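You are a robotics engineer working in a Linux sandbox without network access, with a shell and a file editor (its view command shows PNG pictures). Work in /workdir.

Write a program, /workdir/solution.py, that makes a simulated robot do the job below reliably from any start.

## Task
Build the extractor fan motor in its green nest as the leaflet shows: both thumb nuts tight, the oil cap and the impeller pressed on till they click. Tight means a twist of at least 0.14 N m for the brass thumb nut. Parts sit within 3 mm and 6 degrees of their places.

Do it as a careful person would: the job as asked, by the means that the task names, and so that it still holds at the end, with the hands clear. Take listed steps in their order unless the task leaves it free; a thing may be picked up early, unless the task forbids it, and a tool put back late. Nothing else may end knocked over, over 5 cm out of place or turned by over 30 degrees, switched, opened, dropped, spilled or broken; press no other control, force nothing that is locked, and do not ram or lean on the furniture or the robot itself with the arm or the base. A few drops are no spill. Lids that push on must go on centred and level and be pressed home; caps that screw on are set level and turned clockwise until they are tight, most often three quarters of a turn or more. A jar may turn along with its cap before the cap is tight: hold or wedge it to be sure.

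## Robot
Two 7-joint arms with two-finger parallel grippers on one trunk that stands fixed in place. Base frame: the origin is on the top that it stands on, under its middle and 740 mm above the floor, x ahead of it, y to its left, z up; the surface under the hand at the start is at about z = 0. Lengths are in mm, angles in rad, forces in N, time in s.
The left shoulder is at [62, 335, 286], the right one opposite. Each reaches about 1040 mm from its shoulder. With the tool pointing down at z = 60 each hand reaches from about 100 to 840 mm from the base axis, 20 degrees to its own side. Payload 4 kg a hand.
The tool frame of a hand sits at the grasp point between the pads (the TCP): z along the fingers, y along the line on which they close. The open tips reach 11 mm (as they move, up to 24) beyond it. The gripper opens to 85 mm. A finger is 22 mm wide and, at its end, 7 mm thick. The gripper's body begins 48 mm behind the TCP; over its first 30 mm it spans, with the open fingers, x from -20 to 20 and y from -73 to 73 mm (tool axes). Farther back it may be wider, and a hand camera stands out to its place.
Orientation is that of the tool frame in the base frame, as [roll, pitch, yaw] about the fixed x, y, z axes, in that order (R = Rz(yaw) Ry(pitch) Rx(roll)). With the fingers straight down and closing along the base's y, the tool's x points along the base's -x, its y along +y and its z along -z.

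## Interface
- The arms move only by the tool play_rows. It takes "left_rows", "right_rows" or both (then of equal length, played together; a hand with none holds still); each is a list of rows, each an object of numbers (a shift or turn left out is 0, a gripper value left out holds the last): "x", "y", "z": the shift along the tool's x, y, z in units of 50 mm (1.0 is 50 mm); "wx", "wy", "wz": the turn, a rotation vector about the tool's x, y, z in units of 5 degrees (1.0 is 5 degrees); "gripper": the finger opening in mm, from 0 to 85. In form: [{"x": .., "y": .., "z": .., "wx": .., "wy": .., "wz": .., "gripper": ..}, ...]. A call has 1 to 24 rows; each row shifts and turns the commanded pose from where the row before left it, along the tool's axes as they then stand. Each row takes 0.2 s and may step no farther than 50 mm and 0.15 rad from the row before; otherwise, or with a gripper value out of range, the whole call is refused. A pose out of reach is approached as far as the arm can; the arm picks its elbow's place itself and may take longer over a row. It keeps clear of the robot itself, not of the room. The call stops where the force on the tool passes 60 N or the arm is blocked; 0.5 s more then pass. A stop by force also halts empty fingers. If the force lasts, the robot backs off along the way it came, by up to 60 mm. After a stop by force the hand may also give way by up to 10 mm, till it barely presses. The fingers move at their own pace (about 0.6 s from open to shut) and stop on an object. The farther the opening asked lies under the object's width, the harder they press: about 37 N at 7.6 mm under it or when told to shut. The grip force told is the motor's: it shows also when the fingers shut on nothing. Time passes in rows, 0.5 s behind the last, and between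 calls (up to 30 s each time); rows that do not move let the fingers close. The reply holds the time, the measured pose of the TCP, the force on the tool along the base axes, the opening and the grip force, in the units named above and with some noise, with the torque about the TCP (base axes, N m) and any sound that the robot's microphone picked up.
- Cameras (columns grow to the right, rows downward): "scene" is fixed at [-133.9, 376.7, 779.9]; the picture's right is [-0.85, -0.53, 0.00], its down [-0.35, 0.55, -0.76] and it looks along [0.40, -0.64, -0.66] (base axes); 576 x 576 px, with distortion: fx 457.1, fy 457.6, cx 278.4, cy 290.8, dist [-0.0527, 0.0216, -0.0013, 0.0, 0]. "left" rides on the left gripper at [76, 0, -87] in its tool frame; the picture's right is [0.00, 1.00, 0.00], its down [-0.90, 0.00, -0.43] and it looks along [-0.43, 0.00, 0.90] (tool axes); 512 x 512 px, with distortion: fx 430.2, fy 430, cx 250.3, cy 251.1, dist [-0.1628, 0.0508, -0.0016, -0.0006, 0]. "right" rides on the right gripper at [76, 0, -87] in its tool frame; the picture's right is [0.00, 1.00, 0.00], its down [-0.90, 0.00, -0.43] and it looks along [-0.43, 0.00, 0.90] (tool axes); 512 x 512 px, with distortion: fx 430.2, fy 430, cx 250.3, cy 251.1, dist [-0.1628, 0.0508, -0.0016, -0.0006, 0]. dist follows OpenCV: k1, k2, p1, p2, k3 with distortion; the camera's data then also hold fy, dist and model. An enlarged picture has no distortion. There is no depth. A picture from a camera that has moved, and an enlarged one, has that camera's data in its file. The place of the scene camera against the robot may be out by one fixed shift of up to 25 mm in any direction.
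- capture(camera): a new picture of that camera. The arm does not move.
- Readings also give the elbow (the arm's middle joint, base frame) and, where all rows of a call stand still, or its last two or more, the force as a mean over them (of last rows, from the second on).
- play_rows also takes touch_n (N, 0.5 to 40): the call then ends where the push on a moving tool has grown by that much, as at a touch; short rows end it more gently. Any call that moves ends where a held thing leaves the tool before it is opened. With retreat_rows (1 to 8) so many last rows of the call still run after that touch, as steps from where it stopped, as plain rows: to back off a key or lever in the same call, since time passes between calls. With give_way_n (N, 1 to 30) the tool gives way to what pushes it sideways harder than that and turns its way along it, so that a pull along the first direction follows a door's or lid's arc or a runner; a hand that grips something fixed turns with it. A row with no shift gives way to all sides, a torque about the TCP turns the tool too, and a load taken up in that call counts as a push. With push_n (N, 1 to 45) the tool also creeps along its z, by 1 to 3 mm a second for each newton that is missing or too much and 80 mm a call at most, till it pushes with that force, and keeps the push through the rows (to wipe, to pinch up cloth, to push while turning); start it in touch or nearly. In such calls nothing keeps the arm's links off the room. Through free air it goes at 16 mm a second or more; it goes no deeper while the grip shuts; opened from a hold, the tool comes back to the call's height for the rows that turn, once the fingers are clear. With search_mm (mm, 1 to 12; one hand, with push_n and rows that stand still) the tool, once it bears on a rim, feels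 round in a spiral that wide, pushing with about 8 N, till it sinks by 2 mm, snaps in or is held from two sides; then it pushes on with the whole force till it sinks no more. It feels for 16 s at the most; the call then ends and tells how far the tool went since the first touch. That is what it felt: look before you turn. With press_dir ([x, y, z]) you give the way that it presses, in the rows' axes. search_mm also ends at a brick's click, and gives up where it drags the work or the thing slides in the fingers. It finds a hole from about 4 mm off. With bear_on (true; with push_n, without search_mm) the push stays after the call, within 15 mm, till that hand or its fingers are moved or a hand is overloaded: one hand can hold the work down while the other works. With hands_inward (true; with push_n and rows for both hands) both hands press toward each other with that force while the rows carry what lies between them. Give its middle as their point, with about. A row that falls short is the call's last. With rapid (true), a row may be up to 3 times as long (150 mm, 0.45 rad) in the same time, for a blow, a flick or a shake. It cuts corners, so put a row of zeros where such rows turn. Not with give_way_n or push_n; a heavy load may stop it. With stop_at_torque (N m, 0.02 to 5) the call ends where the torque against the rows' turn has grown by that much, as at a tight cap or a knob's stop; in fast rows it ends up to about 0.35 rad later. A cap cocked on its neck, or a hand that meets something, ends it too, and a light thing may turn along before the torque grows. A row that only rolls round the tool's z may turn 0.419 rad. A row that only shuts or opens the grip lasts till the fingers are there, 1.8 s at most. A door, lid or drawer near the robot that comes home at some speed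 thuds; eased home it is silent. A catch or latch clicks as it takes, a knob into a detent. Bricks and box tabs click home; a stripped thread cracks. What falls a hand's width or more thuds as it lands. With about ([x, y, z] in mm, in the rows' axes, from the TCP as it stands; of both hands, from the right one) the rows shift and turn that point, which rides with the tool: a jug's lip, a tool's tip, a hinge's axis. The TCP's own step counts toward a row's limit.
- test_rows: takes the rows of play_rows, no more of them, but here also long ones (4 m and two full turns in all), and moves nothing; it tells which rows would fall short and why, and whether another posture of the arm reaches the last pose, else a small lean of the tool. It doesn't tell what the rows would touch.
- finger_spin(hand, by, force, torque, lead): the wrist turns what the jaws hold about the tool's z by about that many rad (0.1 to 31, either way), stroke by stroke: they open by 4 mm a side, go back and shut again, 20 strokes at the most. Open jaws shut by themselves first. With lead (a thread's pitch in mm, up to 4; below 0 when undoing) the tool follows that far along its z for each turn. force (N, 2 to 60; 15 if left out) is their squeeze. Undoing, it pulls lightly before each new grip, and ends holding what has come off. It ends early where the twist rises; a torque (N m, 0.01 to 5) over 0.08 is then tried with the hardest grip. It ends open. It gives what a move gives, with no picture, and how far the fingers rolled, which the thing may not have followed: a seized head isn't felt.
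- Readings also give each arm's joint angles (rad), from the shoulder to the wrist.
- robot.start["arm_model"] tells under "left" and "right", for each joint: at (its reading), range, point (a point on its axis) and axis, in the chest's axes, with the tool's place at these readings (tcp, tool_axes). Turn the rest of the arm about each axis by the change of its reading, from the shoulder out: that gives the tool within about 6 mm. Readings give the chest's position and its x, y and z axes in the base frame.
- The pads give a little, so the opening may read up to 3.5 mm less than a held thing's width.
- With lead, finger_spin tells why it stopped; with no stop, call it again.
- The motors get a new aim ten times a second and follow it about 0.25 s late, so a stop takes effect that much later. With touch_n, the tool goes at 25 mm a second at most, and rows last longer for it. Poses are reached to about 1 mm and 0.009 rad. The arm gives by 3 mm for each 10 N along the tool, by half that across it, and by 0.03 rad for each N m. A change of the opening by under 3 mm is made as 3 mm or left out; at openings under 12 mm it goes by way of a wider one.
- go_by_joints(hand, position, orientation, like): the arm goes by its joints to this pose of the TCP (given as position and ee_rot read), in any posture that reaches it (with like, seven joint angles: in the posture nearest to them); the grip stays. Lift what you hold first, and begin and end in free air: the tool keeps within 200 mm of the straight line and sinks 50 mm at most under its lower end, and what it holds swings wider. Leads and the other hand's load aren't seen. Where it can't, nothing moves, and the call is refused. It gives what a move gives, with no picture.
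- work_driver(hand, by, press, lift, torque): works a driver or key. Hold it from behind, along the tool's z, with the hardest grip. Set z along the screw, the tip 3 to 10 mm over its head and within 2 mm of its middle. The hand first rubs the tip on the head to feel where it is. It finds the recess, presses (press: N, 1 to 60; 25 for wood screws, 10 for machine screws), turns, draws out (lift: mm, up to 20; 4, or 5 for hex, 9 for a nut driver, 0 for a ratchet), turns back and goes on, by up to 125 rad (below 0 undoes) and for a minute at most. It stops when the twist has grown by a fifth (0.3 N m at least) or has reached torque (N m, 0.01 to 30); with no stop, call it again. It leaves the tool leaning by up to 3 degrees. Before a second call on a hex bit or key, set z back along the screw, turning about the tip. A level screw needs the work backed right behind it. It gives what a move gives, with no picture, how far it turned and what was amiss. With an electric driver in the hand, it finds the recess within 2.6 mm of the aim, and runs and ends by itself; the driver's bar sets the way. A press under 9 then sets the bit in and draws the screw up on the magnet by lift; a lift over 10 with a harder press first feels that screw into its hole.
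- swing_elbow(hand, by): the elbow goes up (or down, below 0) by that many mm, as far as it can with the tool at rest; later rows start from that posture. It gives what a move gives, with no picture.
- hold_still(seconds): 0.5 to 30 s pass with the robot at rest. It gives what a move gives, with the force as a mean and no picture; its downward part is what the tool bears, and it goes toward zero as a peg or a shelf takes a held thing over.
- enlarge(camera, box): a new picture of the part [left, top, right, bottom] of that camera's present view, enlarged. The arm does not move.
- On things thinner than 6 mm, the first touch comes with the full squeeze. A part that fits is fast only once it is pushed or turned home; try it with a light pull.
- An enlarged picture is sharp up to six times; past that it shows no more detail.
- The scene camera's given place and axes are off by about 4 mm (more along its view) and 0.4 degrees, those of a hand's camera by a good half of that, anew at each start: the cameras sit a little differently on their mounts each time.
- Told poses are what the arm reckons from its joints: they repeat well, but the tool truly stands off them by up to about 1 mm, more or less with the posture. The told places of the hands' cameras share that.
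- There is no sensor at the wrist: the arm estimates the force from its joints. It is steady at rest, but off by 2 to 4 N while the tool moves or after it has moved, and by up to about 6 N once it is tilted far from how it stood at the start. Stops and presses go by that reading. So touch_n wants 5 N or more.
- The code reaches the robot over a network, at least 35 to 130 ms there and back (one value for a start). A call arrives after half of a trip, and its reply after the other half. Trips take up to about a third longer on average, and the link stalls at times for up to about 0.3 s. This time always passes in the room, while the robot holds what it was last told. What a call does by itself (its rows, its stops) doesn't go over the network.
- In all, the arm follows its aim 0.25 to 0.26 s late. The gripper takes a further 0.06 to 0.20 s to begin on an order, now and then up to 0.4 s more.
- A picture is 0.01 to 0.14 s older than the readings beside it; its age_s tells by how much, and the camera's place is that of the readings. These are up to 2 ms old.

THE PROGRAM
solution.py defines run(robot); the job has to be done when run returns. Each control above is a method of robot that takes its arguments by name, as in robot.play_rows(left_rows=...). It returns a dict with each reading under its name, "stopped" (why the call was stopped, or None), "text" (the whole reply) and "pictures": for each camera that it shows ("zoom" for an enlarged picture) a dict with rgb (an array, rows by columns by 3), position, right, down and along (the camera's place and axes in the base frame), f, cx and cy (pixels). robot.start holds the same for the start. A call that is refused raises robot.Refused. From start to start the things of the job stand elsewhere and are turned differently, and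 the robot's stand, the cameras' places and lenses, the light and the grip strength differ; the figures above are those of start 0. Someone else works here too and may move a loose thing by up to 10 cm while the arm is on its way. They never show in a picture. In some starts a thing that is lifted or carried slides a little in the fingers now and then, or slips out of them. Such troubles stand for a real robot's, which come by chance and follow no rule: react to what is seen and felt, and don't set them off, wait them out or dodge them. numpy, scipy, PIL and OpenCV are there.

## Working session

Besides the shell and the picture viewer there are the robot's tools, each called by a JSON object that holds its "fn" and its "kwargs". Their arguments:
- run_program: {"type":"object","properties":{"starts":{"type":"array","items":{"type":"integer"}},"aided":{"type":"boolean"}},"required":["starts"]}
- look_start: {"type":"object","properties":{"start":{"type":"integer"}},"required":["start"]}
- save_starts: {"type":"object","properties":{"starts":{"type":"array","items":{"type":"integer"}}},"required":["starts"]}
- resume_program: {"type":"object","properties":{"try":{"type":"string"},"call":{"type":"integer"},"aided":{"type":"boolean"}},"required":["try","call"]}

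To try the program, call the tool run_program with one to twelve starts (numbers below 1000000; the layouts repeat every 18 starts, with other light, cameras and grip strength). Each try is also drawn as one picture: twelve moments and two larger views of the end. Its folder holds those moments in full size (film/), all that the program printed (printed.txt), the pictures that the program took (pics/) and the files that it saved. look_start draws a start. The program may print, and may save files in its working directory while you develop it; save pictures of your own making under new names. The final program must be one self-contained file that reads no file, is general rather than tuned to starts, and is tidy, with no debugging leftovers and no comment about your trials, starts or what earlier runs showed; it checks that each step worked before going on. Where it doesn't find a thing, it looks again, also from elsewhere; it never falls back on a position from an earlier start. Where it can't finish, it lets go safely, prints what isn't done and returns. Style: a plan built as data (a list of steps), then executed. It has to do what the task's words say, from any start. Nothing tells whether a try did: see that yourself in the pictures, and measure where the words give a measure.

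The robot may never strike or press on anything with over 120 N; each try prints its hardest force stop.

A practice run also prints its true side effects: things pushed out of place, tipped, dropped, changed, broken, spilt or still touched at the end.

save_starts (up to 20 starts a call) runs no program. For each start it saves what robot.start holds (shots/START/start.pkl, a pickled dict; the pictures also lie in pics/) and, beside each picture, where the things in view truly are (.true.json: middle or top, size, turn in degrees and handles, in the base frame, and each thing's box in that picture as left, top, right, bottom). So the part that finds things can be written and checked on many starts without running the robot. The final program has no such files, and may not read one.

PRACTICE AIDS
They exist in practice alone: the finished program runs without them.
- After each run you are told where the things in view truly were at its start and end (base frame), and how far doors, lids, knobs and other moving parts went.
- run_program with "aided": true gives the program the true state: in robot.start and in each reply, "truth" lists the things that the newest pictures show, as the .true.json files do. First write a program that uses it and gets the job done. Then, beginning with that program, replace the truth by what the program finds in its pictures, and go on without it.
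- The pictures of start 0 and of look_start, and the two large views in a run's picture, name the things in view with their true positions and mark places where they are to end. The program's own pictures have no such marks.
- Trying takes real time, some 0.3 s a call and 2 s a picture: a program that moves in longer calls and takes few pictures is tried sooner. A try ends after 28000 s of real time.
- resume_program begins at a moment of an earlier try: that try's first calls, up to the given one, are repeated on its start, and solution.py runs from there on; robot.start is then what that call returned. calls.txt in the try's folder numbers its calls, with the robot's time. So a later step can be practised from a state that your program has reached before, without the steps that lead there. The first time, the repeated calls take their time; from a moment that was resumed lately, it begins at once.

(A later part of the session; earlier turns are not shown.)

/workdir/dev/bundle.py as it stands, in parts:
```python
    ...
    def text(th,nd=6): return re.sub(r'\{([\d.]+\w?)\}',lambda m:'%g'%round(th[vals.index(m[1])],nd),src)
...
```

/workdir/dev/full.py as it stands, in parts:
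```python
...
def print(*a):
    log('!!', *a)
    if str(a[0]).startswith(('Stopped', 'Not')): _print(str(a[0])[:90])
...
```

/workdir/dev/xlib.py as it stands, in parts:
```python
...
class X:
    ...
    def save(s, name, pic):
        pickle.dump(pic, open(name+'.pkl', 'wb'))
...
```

{"fn": "run_program", "kwargs": {"starts": [1074,1075,1076,1077,1078,1079,1080,1081,1082,1083,1084,1085]}}

```text
start 1074: the program ran to its end; ended at 741 s after 444 calls; force stops 0; side effects: none; picture: runs/059_start1074/film.png
truly, at the start (base frame, mm): studded bracket middle [137.0, -11.0, 36.0], turned 11.0 degrees; bronze bush middle [410.0, -312.0, 9.0], turned 6.0 degrees; stator core middle [350.0, -80.0, 8.0], turned 86.0 degrees; field coil middle [442.0, -103.0, 17.0], turned 174.0 degrees; small cage rotor middle [326.0, -306.0, 48.0], turned 91.0 degrees; shaft spacer middle [283.0, -371.0, 5.0], turned 144.0 degrees; bridge bracket middle [141.0, -246.0, 14.0], turned 96.0 degrees; bronze bush middle [310.0, 52.0, 9.0], turned -100.0 degrees; felt oil ring middle [291.0, -265.0, 4.0], turned 76.0 degrees; brass thumb nut middle [284.0, -227.0, 10.0], turned 2.0 degrees; brass thumb nut middle [359.0, -370.0, 10.0], turned -135.0 degrees; oil cap middle [242.0, -136.0, 10.0], turned -65.0 degrees; impeller middle [502.0, -318.0, 12.0], turned -158.0 degrees; rotor block middle [520.0, -155.0, 10.0], turned -90.0 degrees; domed wire guard middle [405.0, 177.0, 30.0], turned -90.0 degrees; yellow duster middle [521.0, -778.0, 21.0], its own corners [[612.0, -692.0, 1.0], [528.0, -757.0, 2.0], [585.0, -898.0, 1.0], [413.0, -735.0, 1.0]], 25% lying open
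truly, at the end (base frame, mm): studded bracket middle [376.0, -204.0, 46.0], turned -90.0 degrees; stator core middle [388.0, -205.0, 44.0], turned -90.0 degrees; field coil middle [416.0, -204.0, 46.0], turned -90.0 degrees; small cage rotor middle [375.0, -204.0, 64.0], turned 104.0 degrees; bridge bracket middle [375.0, -205.0, 65.0], turned -90.0 degrees; bronze bush middle [376.0, -204.0, 78.0], turned -114.0 degrees; brass thumb nut middle [375.0, -236.0, 81.0], turned -46.0 degrees; brass thumb nut middle [375.0, -172.0, 81.0], turned -88.0 degrees; oil cap middle [376.0, -204.0, 88.0], turned -50.0 degrees; impeller middle [374.0, -205.0, 111.0], turned -162.0 degrees; push-on retainer middle [250.0, 288.0, 8.0], turned -90.0 degrees; domed wire guard middle [405.0, 177.0, 30.0], turned -90.0 degrees; push-on retainer middle [250.0, 241.0, 8.0], turned -90.0 degrees; push-on retainer middle [250.0, 335.0, 8.0], turned -90.0 degrees; push-on retainer middle [250.0, 194.0, 8.0], turned -90.0 degrees; centre cap middle [250.0, 120.0, 10.0], turned -90.0 degrees
The motor is built.

start 1075: the program ran to its end; ended at 765 s after 476 calls; force stops 0; side effects: none; picture: runs/059_start1075/film.png
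truly, at the start (base frame, mm): studded bracket middle [200.0, -192.0, 36.0], turned 45.0 degrees; bronze bush middle [463.0, -336.0, 9.0], turned -24.0 degrees; stator core middle [287.0, -84.0, 8.0], turned -9.0 degrees; field coil middle [460.0, -142.0, 17.0], turned -146.0 degrees; small cage rotor middle [529.0, -169.0, 48.0], turned 24.0 degrees; shaft spacer middle [307.0, -279.0, 5.0], turned 95.0 degrees; bridge bracket middle [425.0, -204.0, 14.0], turned 178.0 degrees; bronze bush middle [480.0, -65.0, 9.0], turned 145.0 degrees; felt oil ring middle [303.0, -318.0, 4.0], turned 24.0 degrees; brass thumb nut middle [181.0, -394.0, 10.0], turned -130.0 degrees; brass thumb nut middle [291.0, -382.0, 10.0], turned 60.0 degrees; oil cap middle [240.0, -338.0, 10.0], turned -61.0 degrees; impeller middle [524.0, -440.0, 12.0], turned 177.0 degrees; domed wire guard middle [405.0, 77.0, 30.0], turned -90.0 degrees; centre cap middle [250.0, 20.0, 10.0], turned -90.0 degrees; push-on retainer middle [250.0, 94.0, 8.0], turned -90.0 degrees
truly, at the end (base frame, mm): studded bracket middle [375.0, -305.0, 46.0], turned 90.0 degrees; stator core middle [388.0, -305.0, 44.0], turned -89.0 degrees; field coil middle [416.0, -304.0, 46.0], turned -89.0 degrees; small cage rotor middle [375.0, -305.0, 64.0], turned 9.0 degrees; shaft spacer middle [376.0, -305.0, 60.0], turned 60.0 degrees; bridge bracket middle [375.0, -305.0, 65.0], turned -89.0 degrees; bronze bush middle [376.0, -305.0, 78.0], turned 162.0 degrees; brass thumb nut middle [375.0, -273.0, 81.0], turned -76.0 degrees; brass thumb nut middle [375.0, -337.0, 81.0], turned -45.0 degrees; oil cap middle [376.0, -305.0, 88.0], turned -91.0 degrees; impeller middle [374.0, -305.0, 111.0], turned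 -161.0 degrees; push-on retainer middle [250.0, 141.0, 8.0], turned -90.0 degrees; propeller hub middle [250.0, 445.0, 7.0], turned -90.0 degrees; domed wire guard middle [405.0, 77.0, 30.0], turned -90.0 degrees; push-on retainer middle [250.0, 94.0, 8.0], turned -90.0 degrees
The motor is built.

start 1076: the program ran to its end; ended at 744 s after 454 calls; force stops 0; side effects: none; picture: runs/059_start1076/film.png
truly, at the start (base frame, mm): studded bracket middle [193.0, -346.0, 36.0], turned -41.0 degrees; bronze bush middle [291.0, -135.0, 9.0], turned -47.0 degrees; stator core middle [307.0, 5.0, 8.0], turned 72.0 degrees; field coil middle [186.0, -55.0, 17.0], turned -169.0 degrees; small cage rotor middle [266.0, -225.0, 48.0], turned 153.0 degrees; shaft spacer middle [251.0, -268.0, 5.0], turned 82.0 degrees; bridge bracket middle [171.0, -236.0, 14.0], turned 160.0 degrees; bronze bush middle [404.0, -16.0, 9.0], turned -55.0 degrees; felt oil ring middle [507.0, -260.0, 4.0], turned -17.0 degrees; brass thumb nut middle [420.0, -360.0, 10.0], turned 143.0 degrees; brass thumb nut middle [509.0, -218.0, 10.0], turned 95.0 degrees; oil cap middle [347.0, -368.0, 10.0], turned -3.0 degrees; impeller middle [486.0, -19.0, 12.0], turned -180.0 degrees; domed wire guard middle [405.0, 177.0, 30.0], turned -90.0 degrees; centre cap middle [250.0, 120.0, 10.0], turned -90.0 degrees; rotor block middle [520.0, -155.0, 10.0], turned -90.0 degrees
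truly, at the end (base frame, mm): studded bracket middle [375.0, -205.0, 46.0], turned -91.0 degrees; bronze bush middle [375.0, -205.0, 22.0], turned -19.0 degrees; stator core middle [388.0, -205.0, 44.0], turned -91.0 degrees; field coil middle [416.0, -206.0, 46.0], turned -91.0 degrees; small cage rotor middle [375.0, -205.0, 64.0], turned 123.0 degrees; bridge bracket middle [375.0, -205.0, 65.0], turned -91.0 degrees; bronze bush middle [375.0, -205.0, 78.0], turned -21.0 degrees; felt oil ring middle [375.0, -205.0, 91.0], turned -17.0 degrees; brass thumb nut middle [375.0, -173.0, 81.0], turned 168.0 degrees; brass thumb nut middle [375.0, -237.0, 81.0], turned 56.0 degrees; oil cap middle [375.0, -205.0, 89.0], turned 62.0 degrees; impeller middle [373.0, -205.0, 111.0], turned -161.0 degrees; push-on retainer middle [250.0, 288.0, 8.0], turned -90.0 degrees; domed wire guard middle [405.0, 177.0, 30.0], turned -90.0 degrees; push-on retainer middle [250.0, 241.0, 8.0], turned -90.0 degrees; push-on retainer middle [250.0, 335.0, 8.0], turned -90.0 degrees
field coil: the fingers did not close on the field coil as they should
The motor is built.

start 1077: the program ran to its end; ended at 963 s after 568 calls; force stops 0; side effects: none; picture: runs/059_start1077/film.png
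truly, at the start (base frame, mm): studded bracket middle [288.0, -51.0, 36.0], turned -7.0 degrees; bronze bush middle [153.0, 73.0, 9.0], turned 53.0 degrees; stator core middle [106.0, -156.0, 8.0], turned -172.0 degrees; field coil middle [405.0, 19.0, 17.0], turned 21.0 degrees; small cage rotor middle [214.0, -131.0, 48.0], turned 0.0 degrees; shaft spacer middle [258.0, -157.0, 5.0], turned 64.0 degrees; bridge bracket middle [125.0, -251.0, 14.0], turned -15.0 degrees; bronze bush middle [242.0, 104.0, 9.0], turned -82.0 degrees; felt oil ring middle [413.0, -144.0, 4.0], turned 159.0 degrees; brass thumb nut middle [350.0, -257.0, 10.0], turned -142.0 degrees; brass thumb nut middle [368.0, -355.0, 10.0], turned 176.0 degrees; oil cap middle [211.0, -268.0, 10.0], turned -87.0 degrees; impeller middle [448.0, -238.0, 12.0], turned -37.0 degrees; extractor motor leaflet middle [645.0, -125.0, 133.0], turned -95.0 degrees; rotor block middle [470.0, -105.0, 10.0], turned -90.0 degrees; chrome trim ring middle [515.0, 210.0, 5.0], turned -90.0 degrees
truly, at the end (base frame, mm): studded bracket middle [325.0, -155.0, 46.0], turned 90.0 degrees; stator core middle [338.0, -154.0, 44.0], turned -89.0 degrees; field coil middle [366.0, -153.0, 46.0], turned -89.0 degrees; small cage rotor middle [325.0, -155.0, 64.0], turned -46.0 degrees; bridge bracket middle [325.0, -155.0, 65.0], turned -89.0 degrees; felt oil ring middle [325.0, -154.0, 91.0], turned 147.0 degrees; brass thumb nut middle [325.0, -123.0, 81.0], turned 175.0 degrees; brass thumb nut middle [325.0, -187.0, 81.0], turned -64.0 degrees; oil cap middle [325.0, -155.0, 89.0], turned -33.0 degrees; impeller middle [327.0, -155.0, 111.0], turned -17.0 degrees; domed wire guard middle [355.0, 227.0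, 30.0], turned -90.0 degrees; push-on retainer middle [200.0, 291.0, 8.0], turned -90.0 degrees; push-on retainer middle [200.0, 244.0, 8.0], turned -90.0 degrees; centre cap middle [200.0, 170.0, 10.0], turned -90.0 degrees; small fan motor middle [511.0, 320.0, 60.0], turned -90.0 degrees; chrome trim ring middle [515.0, 210.0, 5.0], turned -90.0 degrees
lower bush: the bronze bush is no longer where it was
field coil: the right arm was stopped: stopped in row 19 (right hand): the held thing left the tool; the commanded pose is now the measured one
The motor is built.

start 1078: the program ran to its end; ended at 759 s after 449 calls; force stops 0; side effects: none; picture: runs/059_start1078/film.png
truly, at the start (base frame, mm): studded bracket middle [302.0, -135.0, 36.0], turned -134.0 degrees; bronze bush middle [484.0, -199.0, 9.0], turned -94.0 degrees; stator core middle [171.0, -276.0, 8.0], turned -102.0 degrees; field coil middle [297.0, -270.0, 17.0], turned -4.0 degrees; small cage rotor middle [409.0, -491.0, 48.0], turned 56.0 degrees; shaft spacer middle [226.0, -78.0, 5.0], turned 119.0 degrees; bridge bracket middle [292.0, -421.0, 14.0], turned 101.0 degrees; bronze bush middle [551.0, -329.0, 9.0], turned -56.0 degrees; felt oil ring middle [413.0, -177.0, 4.0], turned 45.0 degrees; brass thumb nut middle [307.0, -518.0, 10.0], turned 161.0 degrees; brass thumb nut middle [439.0, -380.0, 11.0], turned 167.0 degrees; oil cap middle [232.0, -355.0, 10.0], turned -155.0 degrees; impeller middle [527.0, -423.0, 12.0], turned -132.0 degrees; chrome trim ring middle [565.0, 60.0, 5.0], turned -90.0 degrees; domed wire guard middle [405.0, 77.0, 30.0], turned -90.0 degrees; small fan motor middle [561.0, 170.0, 60.0], turned -90.0 degrees
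truly, at the end (base frame, mm): studded bracket middle [375.0, -305.0, 46.0], turned -90.0 degrees; bronze bush middle [375.0, -305.0, 22.0], turned 7.0 degrees; stator core middle [388.0, -305.0, 44.0], turned -89.0 degrees; field coil middle [416.0, -304.0, 46.0], turned -89.0 degrees; small cage rotor middle [375.0, -305.0, 64.0], turned 88.0 degrees; bridge bracket middle [375.0, -305.0, 65.0], turned 91.0 degrees; felt oil ring middle [376.0, -305.0, 91.0], turned -2.0 degrees; brass thumb nut middle [375.0, -273.0, 81.0], turned -95.0 degrees; brass thumb nut middle [375.0, -337.0, 81.0], turned 110.0 degrees; oil cap middle [375.0, -305.0, 89.0], turned -62.0 degrees; impeller middle [375.0, -307.0, 111.0], turned -90.0 degrees; push-on retainer middle [250.0, 141.0, 8.0], turned -90.0 degrees; domed wire guard middle [405.0, 77.0, 30.0], turned -90.0 degrees; push-on retainer middle [250.0, 94.0, 8.0], turned -90.0 degrees
The motor is built.

start 1079: the program ran to its end; ended at 891 s after 547 calls; force stops 0; side effects: none; picture: runs/059_start1079/film.png
truly, at the start (base frame, mm): studded bracket middle [210.0, -83.0, 36.0], turned -58.0 degrees; bronze bush middle [390.0, -36.0, 9.0], turned -175.0 degrees; stator core middle [518.0, -49.0, 8.0], turned -24.0 degrees; field coil middle [296.0, 9.0, 17.0], turned -27.0 degrees; small cage rotor middle [493.0, -253.0, 48.0], turned 49.0 degrees; shaft spacer middle [460.0, 29.0, 5.0], turned 73.0 degrees; bridge bracket middle [237.0, -227.0, 14.0], turned -65.0 degrees; bronze bush middle [303.0, -357.0, 9.0], turned 85.0 degrees; felt oil ring middle [373.0, -109.0, 4.0], turned -43.0 degrees; brass thumb nut middle [399.0, -373.0, 10.0], turned 6.0 degrees; brass thumb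 nut middle [226.0, -332.0, 10.0], turned 74.0 degrees; oil cap middle [169.0, -364.0, 10.0], turned -56.0 degrees; impeller middle [508.0, -347.0, 12.0], turned 96.0 degrees; rotor block middle [520.0, -155.0, 10.0], turned -90.0 degrees; centre cap middle [250.0, 120.0, 10.0], turned -90.0 degrees; domed wire guard middle [405.0, 177.0, 30.0], turned -90.0 degrees
truly, at the end (base frame, mm): studded bracket middle [375.0, -205.0, 46.0], turned -90.0 degrees; bronze bush middle [375.0, -205.0, 22.0], turned -163.0 degrees; stator core middle [387.0, -205.0, 44.0], turned -90.0 degrees; field coil middle [415.0, -205.0, 46.0], turned -90.0 degrees; small cage rotor middle [375.0, -205.0, 64.0], turned 34.0 degrees; shaft spacer middle [374.0, -205.0, 60.0], turned 56.0 degrees; bridge bracket middle [374.0, -205.0, 65.0], turned -90.0 degrees; felt oil ring middle [375.0, -205.0, 91.0], turned -124.0 degrees; brass thumb nut middle [375.0, -237.0, 81.0], turned 36.0 degrees; brass thumb nut middle [375.0, -173.0, 81.0], turned 153.0 degrees; oil cap middle [375.0, -205.0, 88.0], turned -79.0 degrees; impeller middle [373.0, -204.0, 111.0], turned 127.0 degrees; domed wire guard middle [405.0, 177.0, 30.0], turned -90.0 degrees; push-on retainer middle [250.0, 194.0, 8.0], turned -90.0 degrees; centre cap middle [250.0, 120.0, 10.0], turned -90.0 degrees
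field coil: the field coil is no longer where it was
second thumb nut: the right arm was stopped: stopped in row 8 (right hand): the held thing left the tool; the commanded pose is now the measured one
The motor is built.

start 1080: the program ran to its end; ended at 738 s after 446 calls; force stops 0; side effects: none; picture: runs/059_start1080/film.png
truly, at the start (base frame, mm): studded bracket middle [230.0, 68.0, 36.0], turned 180.0 degrees; bronze bush middle [345.0, 81.0, 9.0], turned 72.0 degrees; stator core middle [280.0, -47.0, 8.0], turned -59.0 degrees; field coil middle [50.0, -160.0, 17.0], turned 110.0 degrees; small cage rotor middle [499.0, -333.0, 48.0], turned -114.0 degrees; shaft spacer middle [344.0, -300.0, 5.0], turned 107.0 degrees; bridge bracket middle [170.0, -193.0, 14.0], turned 86.0 degrees; bronze bush middle [178.0, -66.0, 9.0], turned 2.0 degrees; felt oil ring middle [380.0, -34.0, 4.0], turned 169.0 degrees; brass thumb nut middle [267.0, -268.0, 10.0], turned 167.0 degrees; brass thumb nut middle [432.0, -258.0, 10.0], turned 49.0 degrees; oil cap middle [236.0, -223.0, 10.0], turned -115.0 degrees; impeller middle [464.0, 6.0, 12.0], turned -167.0 degrees; yellow duster middle [471.0, -728.0, 21.0], its own corners [[562.0, -643.0, 1.0], [478.0, -707.0, 2.0], [534.0, -849.0, 1.0], [363.0, -685.0, 1.0]], 25% lying open; rotor block middle [470.0, -105.0, 10.0], turned -90.0 degrees; domed wire guard middle [355.0, 227.0, 30.0], turned -90.0 degrees
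truly, at the end (base frame, mm): studded bracket middle [325.0, -155.0, 46.0], turned -90.0 degrees; bronze bush middle [326.0, -155.0, 78.0], turned 71.0 degrees; stator core middle [338.0, -155.0, 44.0], turned -90.0 degrees; field coil middle [366.0, -156.0, 46.0], turned -90.0 degrees; small cage rotor middle [325.0, -156.0, 64.0], turned -100.0 degrees; bridge bracket middle [325.0, -155.0, 65.0], turned 90.0 degrees; felt oil ring middle [325.0, -156.0, 91.0], turned 128.0 degrees; brass thumb nut middle [325.0, -187.0, 81.0], turned 122.0 degrees; brass thumb nut middle [325.0, -123.0, 81.0], turned 84.0 degrees; oil cap middle [325.0, -155.0, 89.0], turned -78.0 degrees; impeller middle [324.0, -156.0, 111.0], turned -161.0 degrees; domed wire guard middle [355.0, 227.0, 30.0], turned -90.0 degrees; push-on retainer middle [200.0, 244.0, 8.0], turned -90.0 degrees; centre cap middle [200.0, 170.0, 10.0], turned -90.0 degrees; small fan motor middle [511.0, 320.0, 60.0], turned -90.0 degrees; chrome trim ring middle [515.0, 210.0, 5.0], turned -90.0 degrees
The motor is built.

start 1081: the program ran to its end; ended at 995 s after 568 calls; force stops 0; side effects: none; picture: runs/059_start1081/film.png
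truly, at the start (base frame, mm): studded bracket middle [116.0, -162.0, 36.0], turned -87.0 degrees; bronze bush middle [373.0, 75.0, 9.0], turned 66.0 degrees; stator core middle [140.0, 11.0, 8.0], turned 77.0 degrees; field coil middle [257.0, 56.0, 17.0], turned -13.0 degrees; small cage rotor middle [325.0, 40.0, 48.0], turned 34.0 degrees; shaft spacer middle [73.0, -180.0, 5.0], turned 178.0 degrees; bridge bracket middle [259.0, -140.0, 14.0], turned -110.0 degrees; bronze bush middle [165.0, -200.0, 9.0], turned 96.0 degrees; felt oil ring middle [134.0, -310.0, 4.0], turned 72.0 degrees; brass thumb nut middle [227.0, -229.0, 10.0], turned 35.0 degrees; brass thumb nut middle [185.0, -251.0, 10.0], turned 153.0 degrees; oil cap middle [268.0, -20.0, 10.0], turned 164.0 degrees; impeller middle [420.0, -303.0, 12.0], turned -54.0 degrees; yellow duster middle [471.0, -728.0, 21.0], its own corners [[562.0, -643.0, 1.0], [478.0, -707.0, 2.0], [534.0, -849.0, 1.0], [363.0, -685.0, 1.0]], 25% lying open; rotor block middle [470.0, -105.0, 10.0], turned -90.0 degrees; extractor motor leaflet middle [618.0, -159.0, 133.0], turned -92.0 degrees
truly, at the end (base frame, mm): studded bracket middle [325.0, -155.0, 46.0], turned -90.0 degrees; bronze bush middle [325.0, -155.0, 78.0], turned 66.0 degrees; stator core middle [338.0, -155.0, 44.0], turned -90.0 degrees; field coil middle [366.0, -154.0, 46.0], turned -90.0 degrees; small cage rotor middle [325.0, -155.0, 64.0], turned -8.0 degrees; bridge bracket middle [325.0, -155.0, 65.0], turned -90.0 degrees; brass thumb nut middle [325.0, -187.0, 81.0], turned 37.0 degrees; brass thumb nut middle [325.0, -123.0, 81.0], turned 50.0 degrees; oil cap middle [325.0, -155.0, 88.0], turned 178.0 degrees; impeller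 middle [327.0, -155.0, 111.0], turned -17.0 degrees; domed wire guard middle [355.0, 227.0, 30.0], turned -90.0 degrees; push-on retainer middle [200.0, 291.0, 8.0], turned -90.0 degrees; push-on retainer middle [200.0, 244.0, 8.0], turned -90.0 degrees; push-on retainer middle [200.0, 338.0, 8.0], turned -90.0 degrees; centre cap middle [200.0, 170.0, 10.0], turned -90.0 degrees; push-on retainer middle [200.0, 385.0, 8.0], turned -90.0 degrees
second thumb nut: the right arm was stopped: stopped in row 5 (right hand): the held thing left the tool; the commanded pose is now the measured one
The motor is built.

start 1082: the program ran to its end; ended at 832 s after 493 calls; force stops 0; side effects: none; picture: runs/059_start1082/film.png
truly, at the start (base frame, mm): studded bracket middle [164.0, -342.0, 36.0], turned 17.0 degrees; bronze bush middle [258.0, -24.0, 9.0], turned 55.0 degrees; stator core middle [525.0, -31.0, 8.0], turned 154.0 degrees; field coil middle [156.0, 2.0, 17.0], turned 130.0 degrees; small cage rotor middle [340.0, -33.0, 48.0], turned -31.0 degrees; shaft spacer middle [243.0, -130.0, 5.0], turned -16.0 degrees; bridge bracket middle [315.0, -346.0, 14.0], turned -112.0 degrees; bronze bush middle [583.0, -233.0, 9.0], turned -19.0 degrees; felt oil ring middle [351.0, -110.0, 4.0], turned -131.0 degrees; brass thumb nut middle [236.0, -346.0, 10.0], turned -162.0 degrees; brass thumb nut middle [294.0, -184.0, 10.0], turned -109.0 degrees; oil cap middle [183.0, -153.0, 10.0], turned -20.0 degrees; impeller middle [441.0, -369.0, 12.0], turned 85.0 degrees; rotor block middle [520.0, -155.0, 10.0], turned -90.0 degrees; domed wire guard middle [405.0, 177.0, 30.0], turned -90.0 degrees; centre cap middle [250.0, 120.0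, 10.0], turned -90.0 degrees
truly, at the end (base frame, mm): studded bracket middle [375.0, -205.0, 46.0], turned 90.0 degrees; bronze bush middle [375.0, -204.0, 78.0], turned 44.0 degrees; stator core middle [388.0, -204.0, 44.0], turned -90.0 degrees; field coil middle [417.0, -204.0, 46.0], turned -90.0 degrees; small cage rotor middle [375.0, -204.0, 64.0], turned -61.0 degrees; shaft spacer middle [375.0, -204.0, 60.0], turned -41.0 degrees; bridge bracket middle [375.0, -204.0, 65.0], turned -90.0 degrees; felt oil ring middle [375.0, -204.0, 91.0], turned 151.0 degrees; brass thumb nut middle [375.0, -173.0, 81.0], turned -85.0 degrees; brass thumb nut middle [375.0, -237.0, 81.0], turned -108.0 degrees; oil cap middle [375.0, -204.0, 89.0], turned -11.0 degrees; impeller middle [374.0, -203.0, 111.0], turned 127.0 degrees; domed wire guard middle [405.0, 177.0, 30.0], turned -90.0 degrees; push-on retainer middle [250.0, 335.0, 8.0], turned -90.0 degrees; centre cap middle [250.0, 120.0, 10.0], turned -90.0 degrees; small fan motor middle [561.0, 270.0, 60.0], turned -90.0 degrees
second thumb nut: the thumb nut is no longer where it was
The motor is built.

start 1083: the program ran to its end; ended at 743 s after 462 calls; force stops 0; side effects: none; picture: runs/059_start1083/film.png
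truly, at the start (base frame, mm): studded bracket middle [148.0, -13.0, 36.0], turned 46.0 degrees; bronze bush middle [271.0, -252.0, 9.0], turned 53.0 degrees; stator core middle [302.0, -47.0, 8.0], turned 164.0 degrees; field coil middle [155.0, -247.0, 17.0], turned 86.0 degrees; small cage rotor middle [541.0, 29.0, 48.0], turned -87.0 degrees; shaft spacer middle [494.0, -209.0, 5.0], turned 97.0 degrees; bridge bracket middle [162.0, -390.0, 14.0], turned -10.0 degrees; bronze bush middle [514.0, -242.0, 9.0], turned 93.0 degrees; felt oil ring middle [411.0, -372.0, 4.0], turned -12.0 degrees; brass thumb nut middle [187.0, -330.0, 10.0], turned -97.0 degrees; brass thumb nut middle [330.0, -267.0, 10.0], turned -113.0 degrees; oil cap middle [363.0, -335.0, 10.0], turned 156.0 degrees; impeller middle [505.0, -324.0, 12.0], turned -149.0 degrees; yellow duster middle [521.0, -778.0, 21.0], its own corners [[612.0, -693.0, 1.0], [528.0, -757.0, 2.0], [584.0, -899.0, 1.0], [413.0, -735.0, 1.0]], 25% lying open; domed wire guard middle [405.0, 177.0, 30.0], turned -90.0 degrees; rotor block middle [520.0, -155.0, 10.0], turned -90.0 degrees
truly, at the end (base frame, mm): studded bracket middle [375.0, -205.0, 46.0], turned -89.0 degrees; stator core middle [388.0, -204.0, 44.0], turned -89.0 degrees; field coil middle [416.0, -203.0, 46.0], turned -89.0 degrees; small cage rotor middle [375.0, -204.0, 64.0], turned -42.0 degrees; shaft spacer middle [375.0, -204.0, 60.0], turned 14.0 degrees; bridge bracket middle [375.0, -204.0, 65.0], turned 91.0 degrees; bronze bush middle [375.0, -204.0, 78.0], turned 80.0 degrees; brass thumb nut middle [375.0, -173.0, 81.0], turned -77.0 degrees; brass thumb nut middle [375.0, -237.0, 81.0], turned -79.0 degrees; oil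 cap middle [375.0, -204.0, 89.0], turned -147.0 degrees; impeller middle [373.0, -205.0, 111.0], turned -161.0 degrees; push-on retainer middle [250.0, 288.0, 8.0], turned -90.0 degrees; push-on retainer middle [250.0, 241.0, 8.0], turned -90.0 degrees; domed wire guard middle [405.0, 177.0, 30.0], turned -90.0 degrees; push-on retainer middle [250.0, 194.0, 8.0], turned -90.0 degrees; centre cap middle [250.0, 120.0, 10.0], turned -90.0 degrees
The motor is built.

start 1084: the program ran to its end; ended at 746 s after 457 calls; force stops 0; side effects: none; picture: runs/059_start1084/film.png
truly, at the start (base frame, mm): studded bracket middle [176.0, -299.0, 36.0], turned -156.0 degrees; bronze bush middle [482.0, -20.0, 9.0], turned 23.0 degrees; stator core middle [288.0, -29.0, 8.0], turned -89.0 degrees; field coil middle [367.0, -66.0, 17.0], turned 111.0 degrees; small cage rotor middle [557.0, -214.0, 48.0], turned 93.0 degrees; shaft spacer middle [251.0, -342.0, 5.0], turned -25.0 degrees; bridge bracket middle [366.0, -287.0, 14.0], turned 170.0 degrees; bronze bush middle [288.0, -213.0, 9.0], turned 102.0 degrees; felt oil ring middle [468.0, -185.0, 4.0], turned -24.0 degrees; brass thumb nut middle [228.0, -393.0, 10.0], turned 129.0 degrees; brass thumb nut middle [533.0, -267.0, 10.0], turned -124.0 degrees; oil cap middle [314.0, -360.0, 10.0], turned 88.0 degrees; impeller middle [501.0, -355.0, 12.0], turned -176.0 degrees; extractor motor leaflet middle [713.0, -178.0, 133.0], turned -91.0 degrees; yellow duster middle [521.0, -778.0, 21.0], its own corners [[612.0, -692.0, 1.0], [528.0, -757.0, 2.0], [585.0, -898.0, 1.0], [413.0, -735.0, 1.0]], 25% lying open; rotor block middle [520.0, -155.0, 10.0], turned -90.0 degrees
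truly, at the end (base frame, mm): studded bracket middle [375.0, -205.0, 46.0], turned -90.0 degrees; bronze bush middle [376.0, -204.0, 78.0], turned 32.0 degrees; stator core middle [388.0, -204.0, 44.0], turned -89.0 degrees; field coil middle [416.0, -203.0, 46.0], turned -89.0 degrees; small cage rotor middle [375.0, -205.0, 64.0], turned 105.0 degrees; bridge bracket middle [376.0, -205.0, 65.0], turned -89.0 degrees; felt oil ring middle [376.0, -204.0, 91.0], turned -33.0 degrees; brass thumb nut middle [375.0, -173.0, 81.0], turned -167.0 degrees; brass thumb nut middle [375.0, -237.0, 81.0], turned -92.0 degrees; oil cap middle [376.0, -205.0, 89.0], turned 153.0 degrees; impeller middle [374.0, -205.0, 111.0], turned -161.0 degrees; push-on retainer middle [250.0, 241.0, 8.0], turned -90.0 degrees; domed wire guard middle [405.0, 177.0, 30.0], turned -90.0 degrees; push-on retainer middle [250.0, 194.0, 8.0], turned -90.0 degrees; centre cap middle [250.0, 120.0, 10.0], turned -90.0 degrees; small fan motor middle [561.0, 270.0, 60.0], turned -90.0 degrees
The motor is built.

start 1085: the program ran to its end; ended at 784 s after 468 calls; force stops 0; side effects: none; picture: runs/059_start1085/film.png
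truly, at the start (base frame, mm): studded bracket middle [277.0, -209.0, 36.0], turned 66.0 degrees; bronze bush middle [485.0, -297.0, 9.0], turned 93.0 degrees; stator core middle [201.0, -428.0, 8.0], turned -131.0 degrees; field coil middle [354.0, -246.0, 17.0], turned 9.0 degrees; small cage rotor middle [340.0, -510.0, 48.0], turned -70.0 degrees; shaft spacer middle [417.0, -278.0, 5.0], turned -59.0 degrees; bridge bracket middle [331.0, -569.0, 14.0], turned 10.0 degrees; bronze bush middle [286.0, -350.0, 9.0], turned -16.0 degrees; felt oil ring middle [188.0, -577.0, 4.0], turned -129.0 degrees; brass thumb nut middle [465.0, -483.0, 10.0], turned -21.0 degrees; brass thumb nut middle [100.0, -572.0, 10.0], turned 144.0 degrees; oil cap middle [107.0, -470.0, 10.0], turned 80.0 degrees; impeller middle [513.0, -495.0, 12.0], turned -91.0 degrees; rotor block middle [520.0, -355.0, 10.0], turned -90.0 degrees; domed wire guard middle [405.0, -23.0, 30.0], turned -90.0 degrees; extractor motor leaflet middle [702.0, -341.0, 133.0], turned -89.0 degrees
truly, at the end (base frame, mm): studded bracket middle [375.0, -405.0, 46.0], turned 90.0 degrees; bronze bush middle [375.0, -405.0, 78.0], turned 73.0 degrees; stator core middle [388.0, -406.0, 44.0], turned -90.0 degrees; field coil middle [416.0, -406.0, 46.0], turned -90.0 degrees; small cage rotor middle [375.0, -405.0, 64.0], turned -42.0 degrees; shaft spacer middle [376.0, -405.0, 60.0], turned -84.0 degrees; bridge bracket middle [375.0, -405.0, 65.0], turned -90.0 degrees; brass thumb nut middle [375.0, -373.0, 81.0], turned -11.0 degrees; brass thumb nut middle [375.0, -437.0, 81.0], turned 100.0 degrees; oil cap middle [375.0, -405.0, 89.0], turned 91.0 degrees; impeller middle [375.0, -407.0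, 111.0], turned -89.0 degrees; push-on retainer middle [250.0, 135.0, 8.0], turned -90.0 degrees; dished wire guard middle [405.0, 433.0, 27.0], turned -90.0 degrees; push-on retainer middle [250.0, 88.0, 8.0], turned -90.0 degrees
The motor is built.
```

```bash
cd /workdir && cmp solution.py backup/solution_055.py && echo identical && wc solution.py && python3 -m py_compile solution.py && echo compiles && grep -nE "open\(|pickle|imread|np\.load|imwrite|truth" solution.py; ls runs | tail -40
```

```text
identical
  2204  12727 106996 solution.py
compiles
054_start1039
054_start1045
055_start1050
055_start1051
055_start1052
055_start1053
055_start1054
055_start1055
055_start1056
055_start1057
055_start1058
055_start1059
055_start1060
055_start1061
056_start1062
056_start1063
056_start1064
056_start1065
056_start1066
056_start1067
056_start1068
056_start1069
056_start1070
056_start1071
056_start1072
056_start1073
057_start1051
058_start1051
059_start1074
059_start1075
059_start1076
059_start1077
059_start1078
059_start1079
059_start1080
059_start1081
059_start1082
059_start1083
059_start1084
059_start1085
```

```bash
cd /workdir && python3 - <<'E'
import glob
from PIL import Image, ImageDraw
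ds=sorted(glob.glob('runs/056_start*'))+sorted(glob.glob('runs/059_start*'))
W=300
im=Image.new('RGB',(W*6,W*4))
for i,d in enumerate(ds):
    z=sorted(glob.glob(d+'/pics/*_zoom.png'))
    p=Image.open(z[-2]).convert('RGB').resize((W,W))
    ImageDraw.Draw(p).text((4,4),d[-4:],fill=(255,255,0))
    im.paste(p,((i%6)*W,(i//6)*W))
im.save('/tmp/end_montage_final.png')
print(len(ds))
E
for d in runs/055_* runs/056_* runs/059_*; do echo "$d: $(tail -1 $d/printed.txt)"; done
```

```text
24
runs/055_start1050: The motor is built.
runs/055_start1051: The motor is built.
runs/055_start1052: The motor is built.
runs/055_start1053: The motor is built.
runs/055_start1054: The motor is built.
runs/055_start1055: The motor is built.
runs/055_start1056: The motor is built.
runs/055_start1057: The motor is built.
runs/055_start1058: The motor is built.
runs/055_start1059: The motor is built.
runs/055_start1060: The motor is built.
runs/055_start1061: The motor is built.
runs/056_start1062: The motor is built.
runs/056_start1063: The motor is built.
runs/056_start1064: The motor is built.
runs/056_start1065: The motor is built.
runs/056_start1066: The motor is built.
runs/056_start1067: The motor is built.
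runs/056_start1068: The motor is built.
runs/056_start1069: The motor is built.
runs/056_start1070: The motor is built.
runs/056_start1071: The motor is built.
runs/056_start1072: The motor is built.
runs/056_start1073: The motor is built.
runs/059_start1074: The motor is built.
runs/059_start1075: The motor is built.
runs/059_start1076: The motor is built.
runs/059_start1077: The motor is built.
runs/059_start1078: The motor is built.
runs/059_start1079: The motor is built.
runs/059_start1080: The motor is built.
runs/059_start1081: The motor is built.
runs/059_start1082: The motor is built.
runs/059_start1083: The motor is built.
runs/059_start1084: The motor is built.
runs/059_start1085: The motor is built.
```

View /tmp/end_montage_final.png

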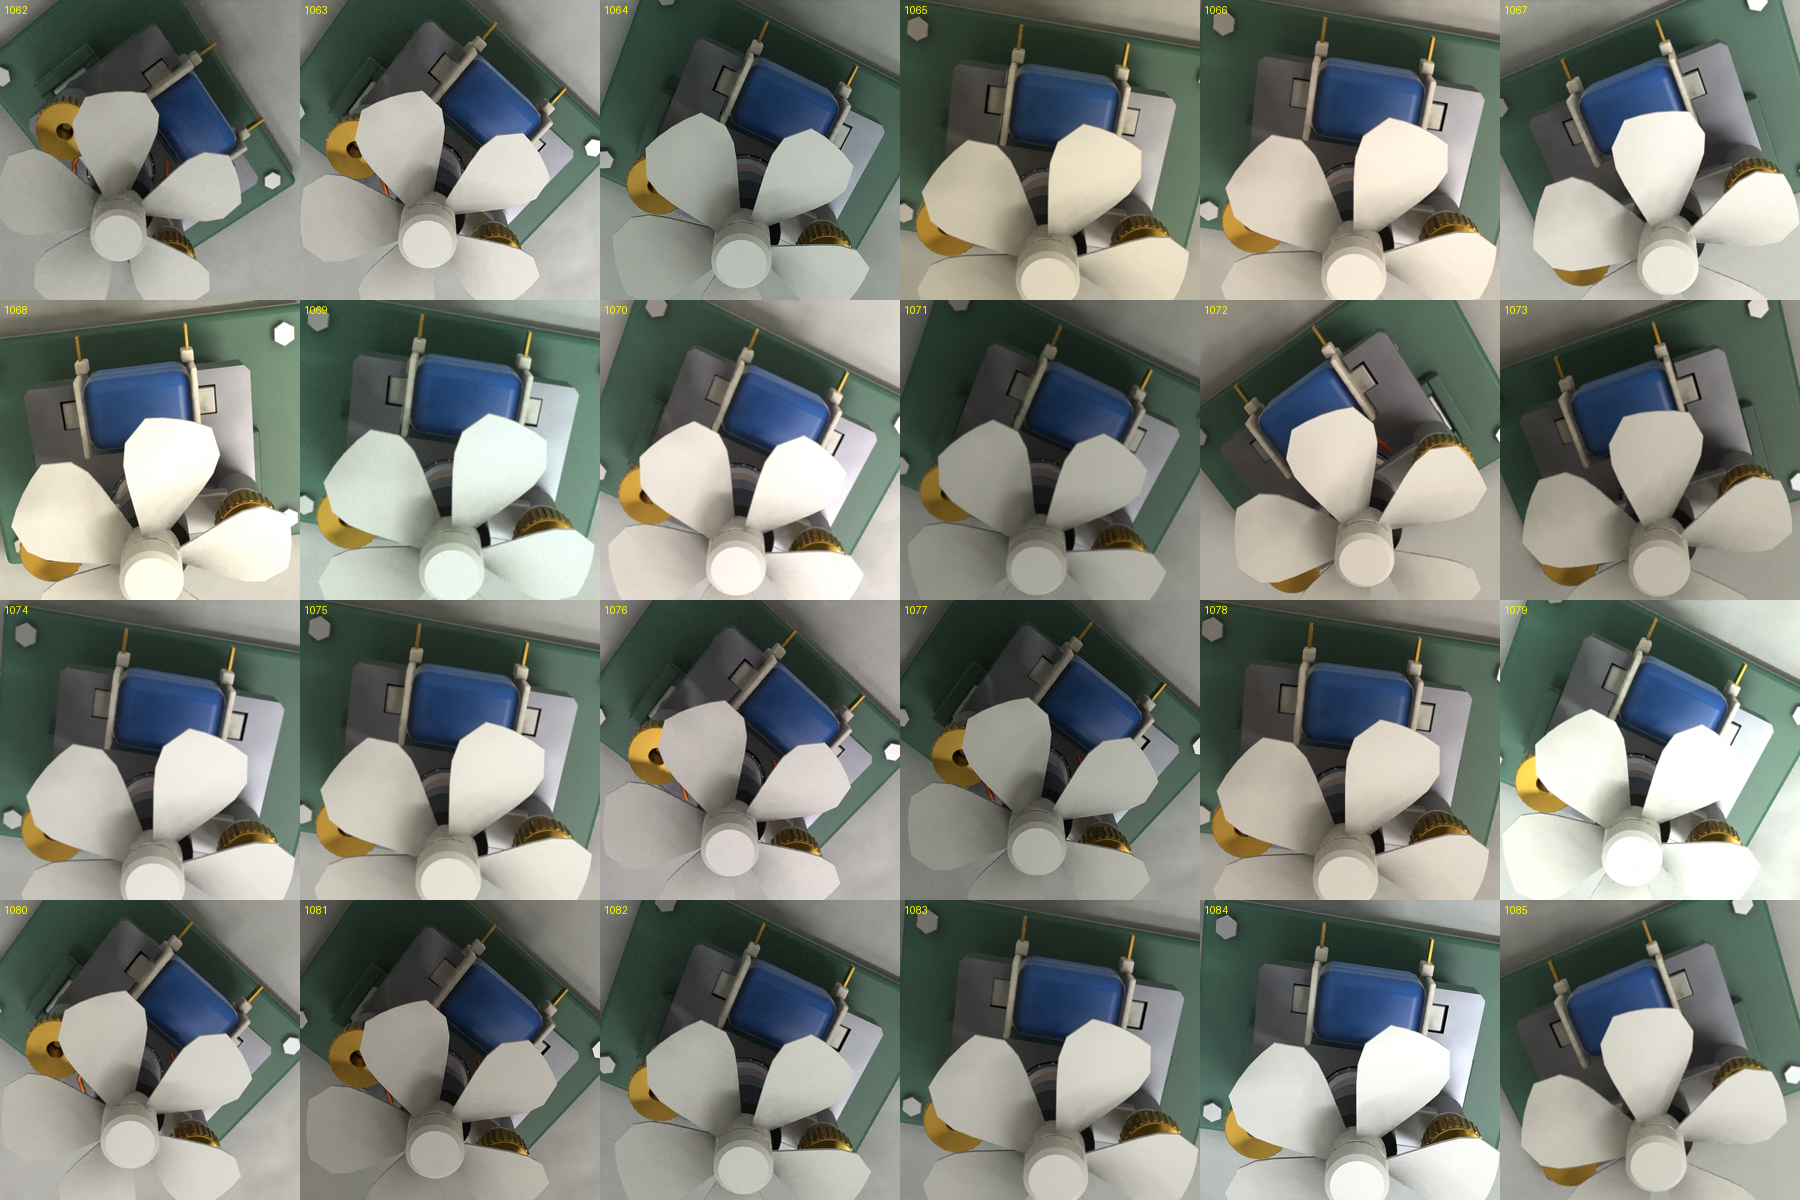

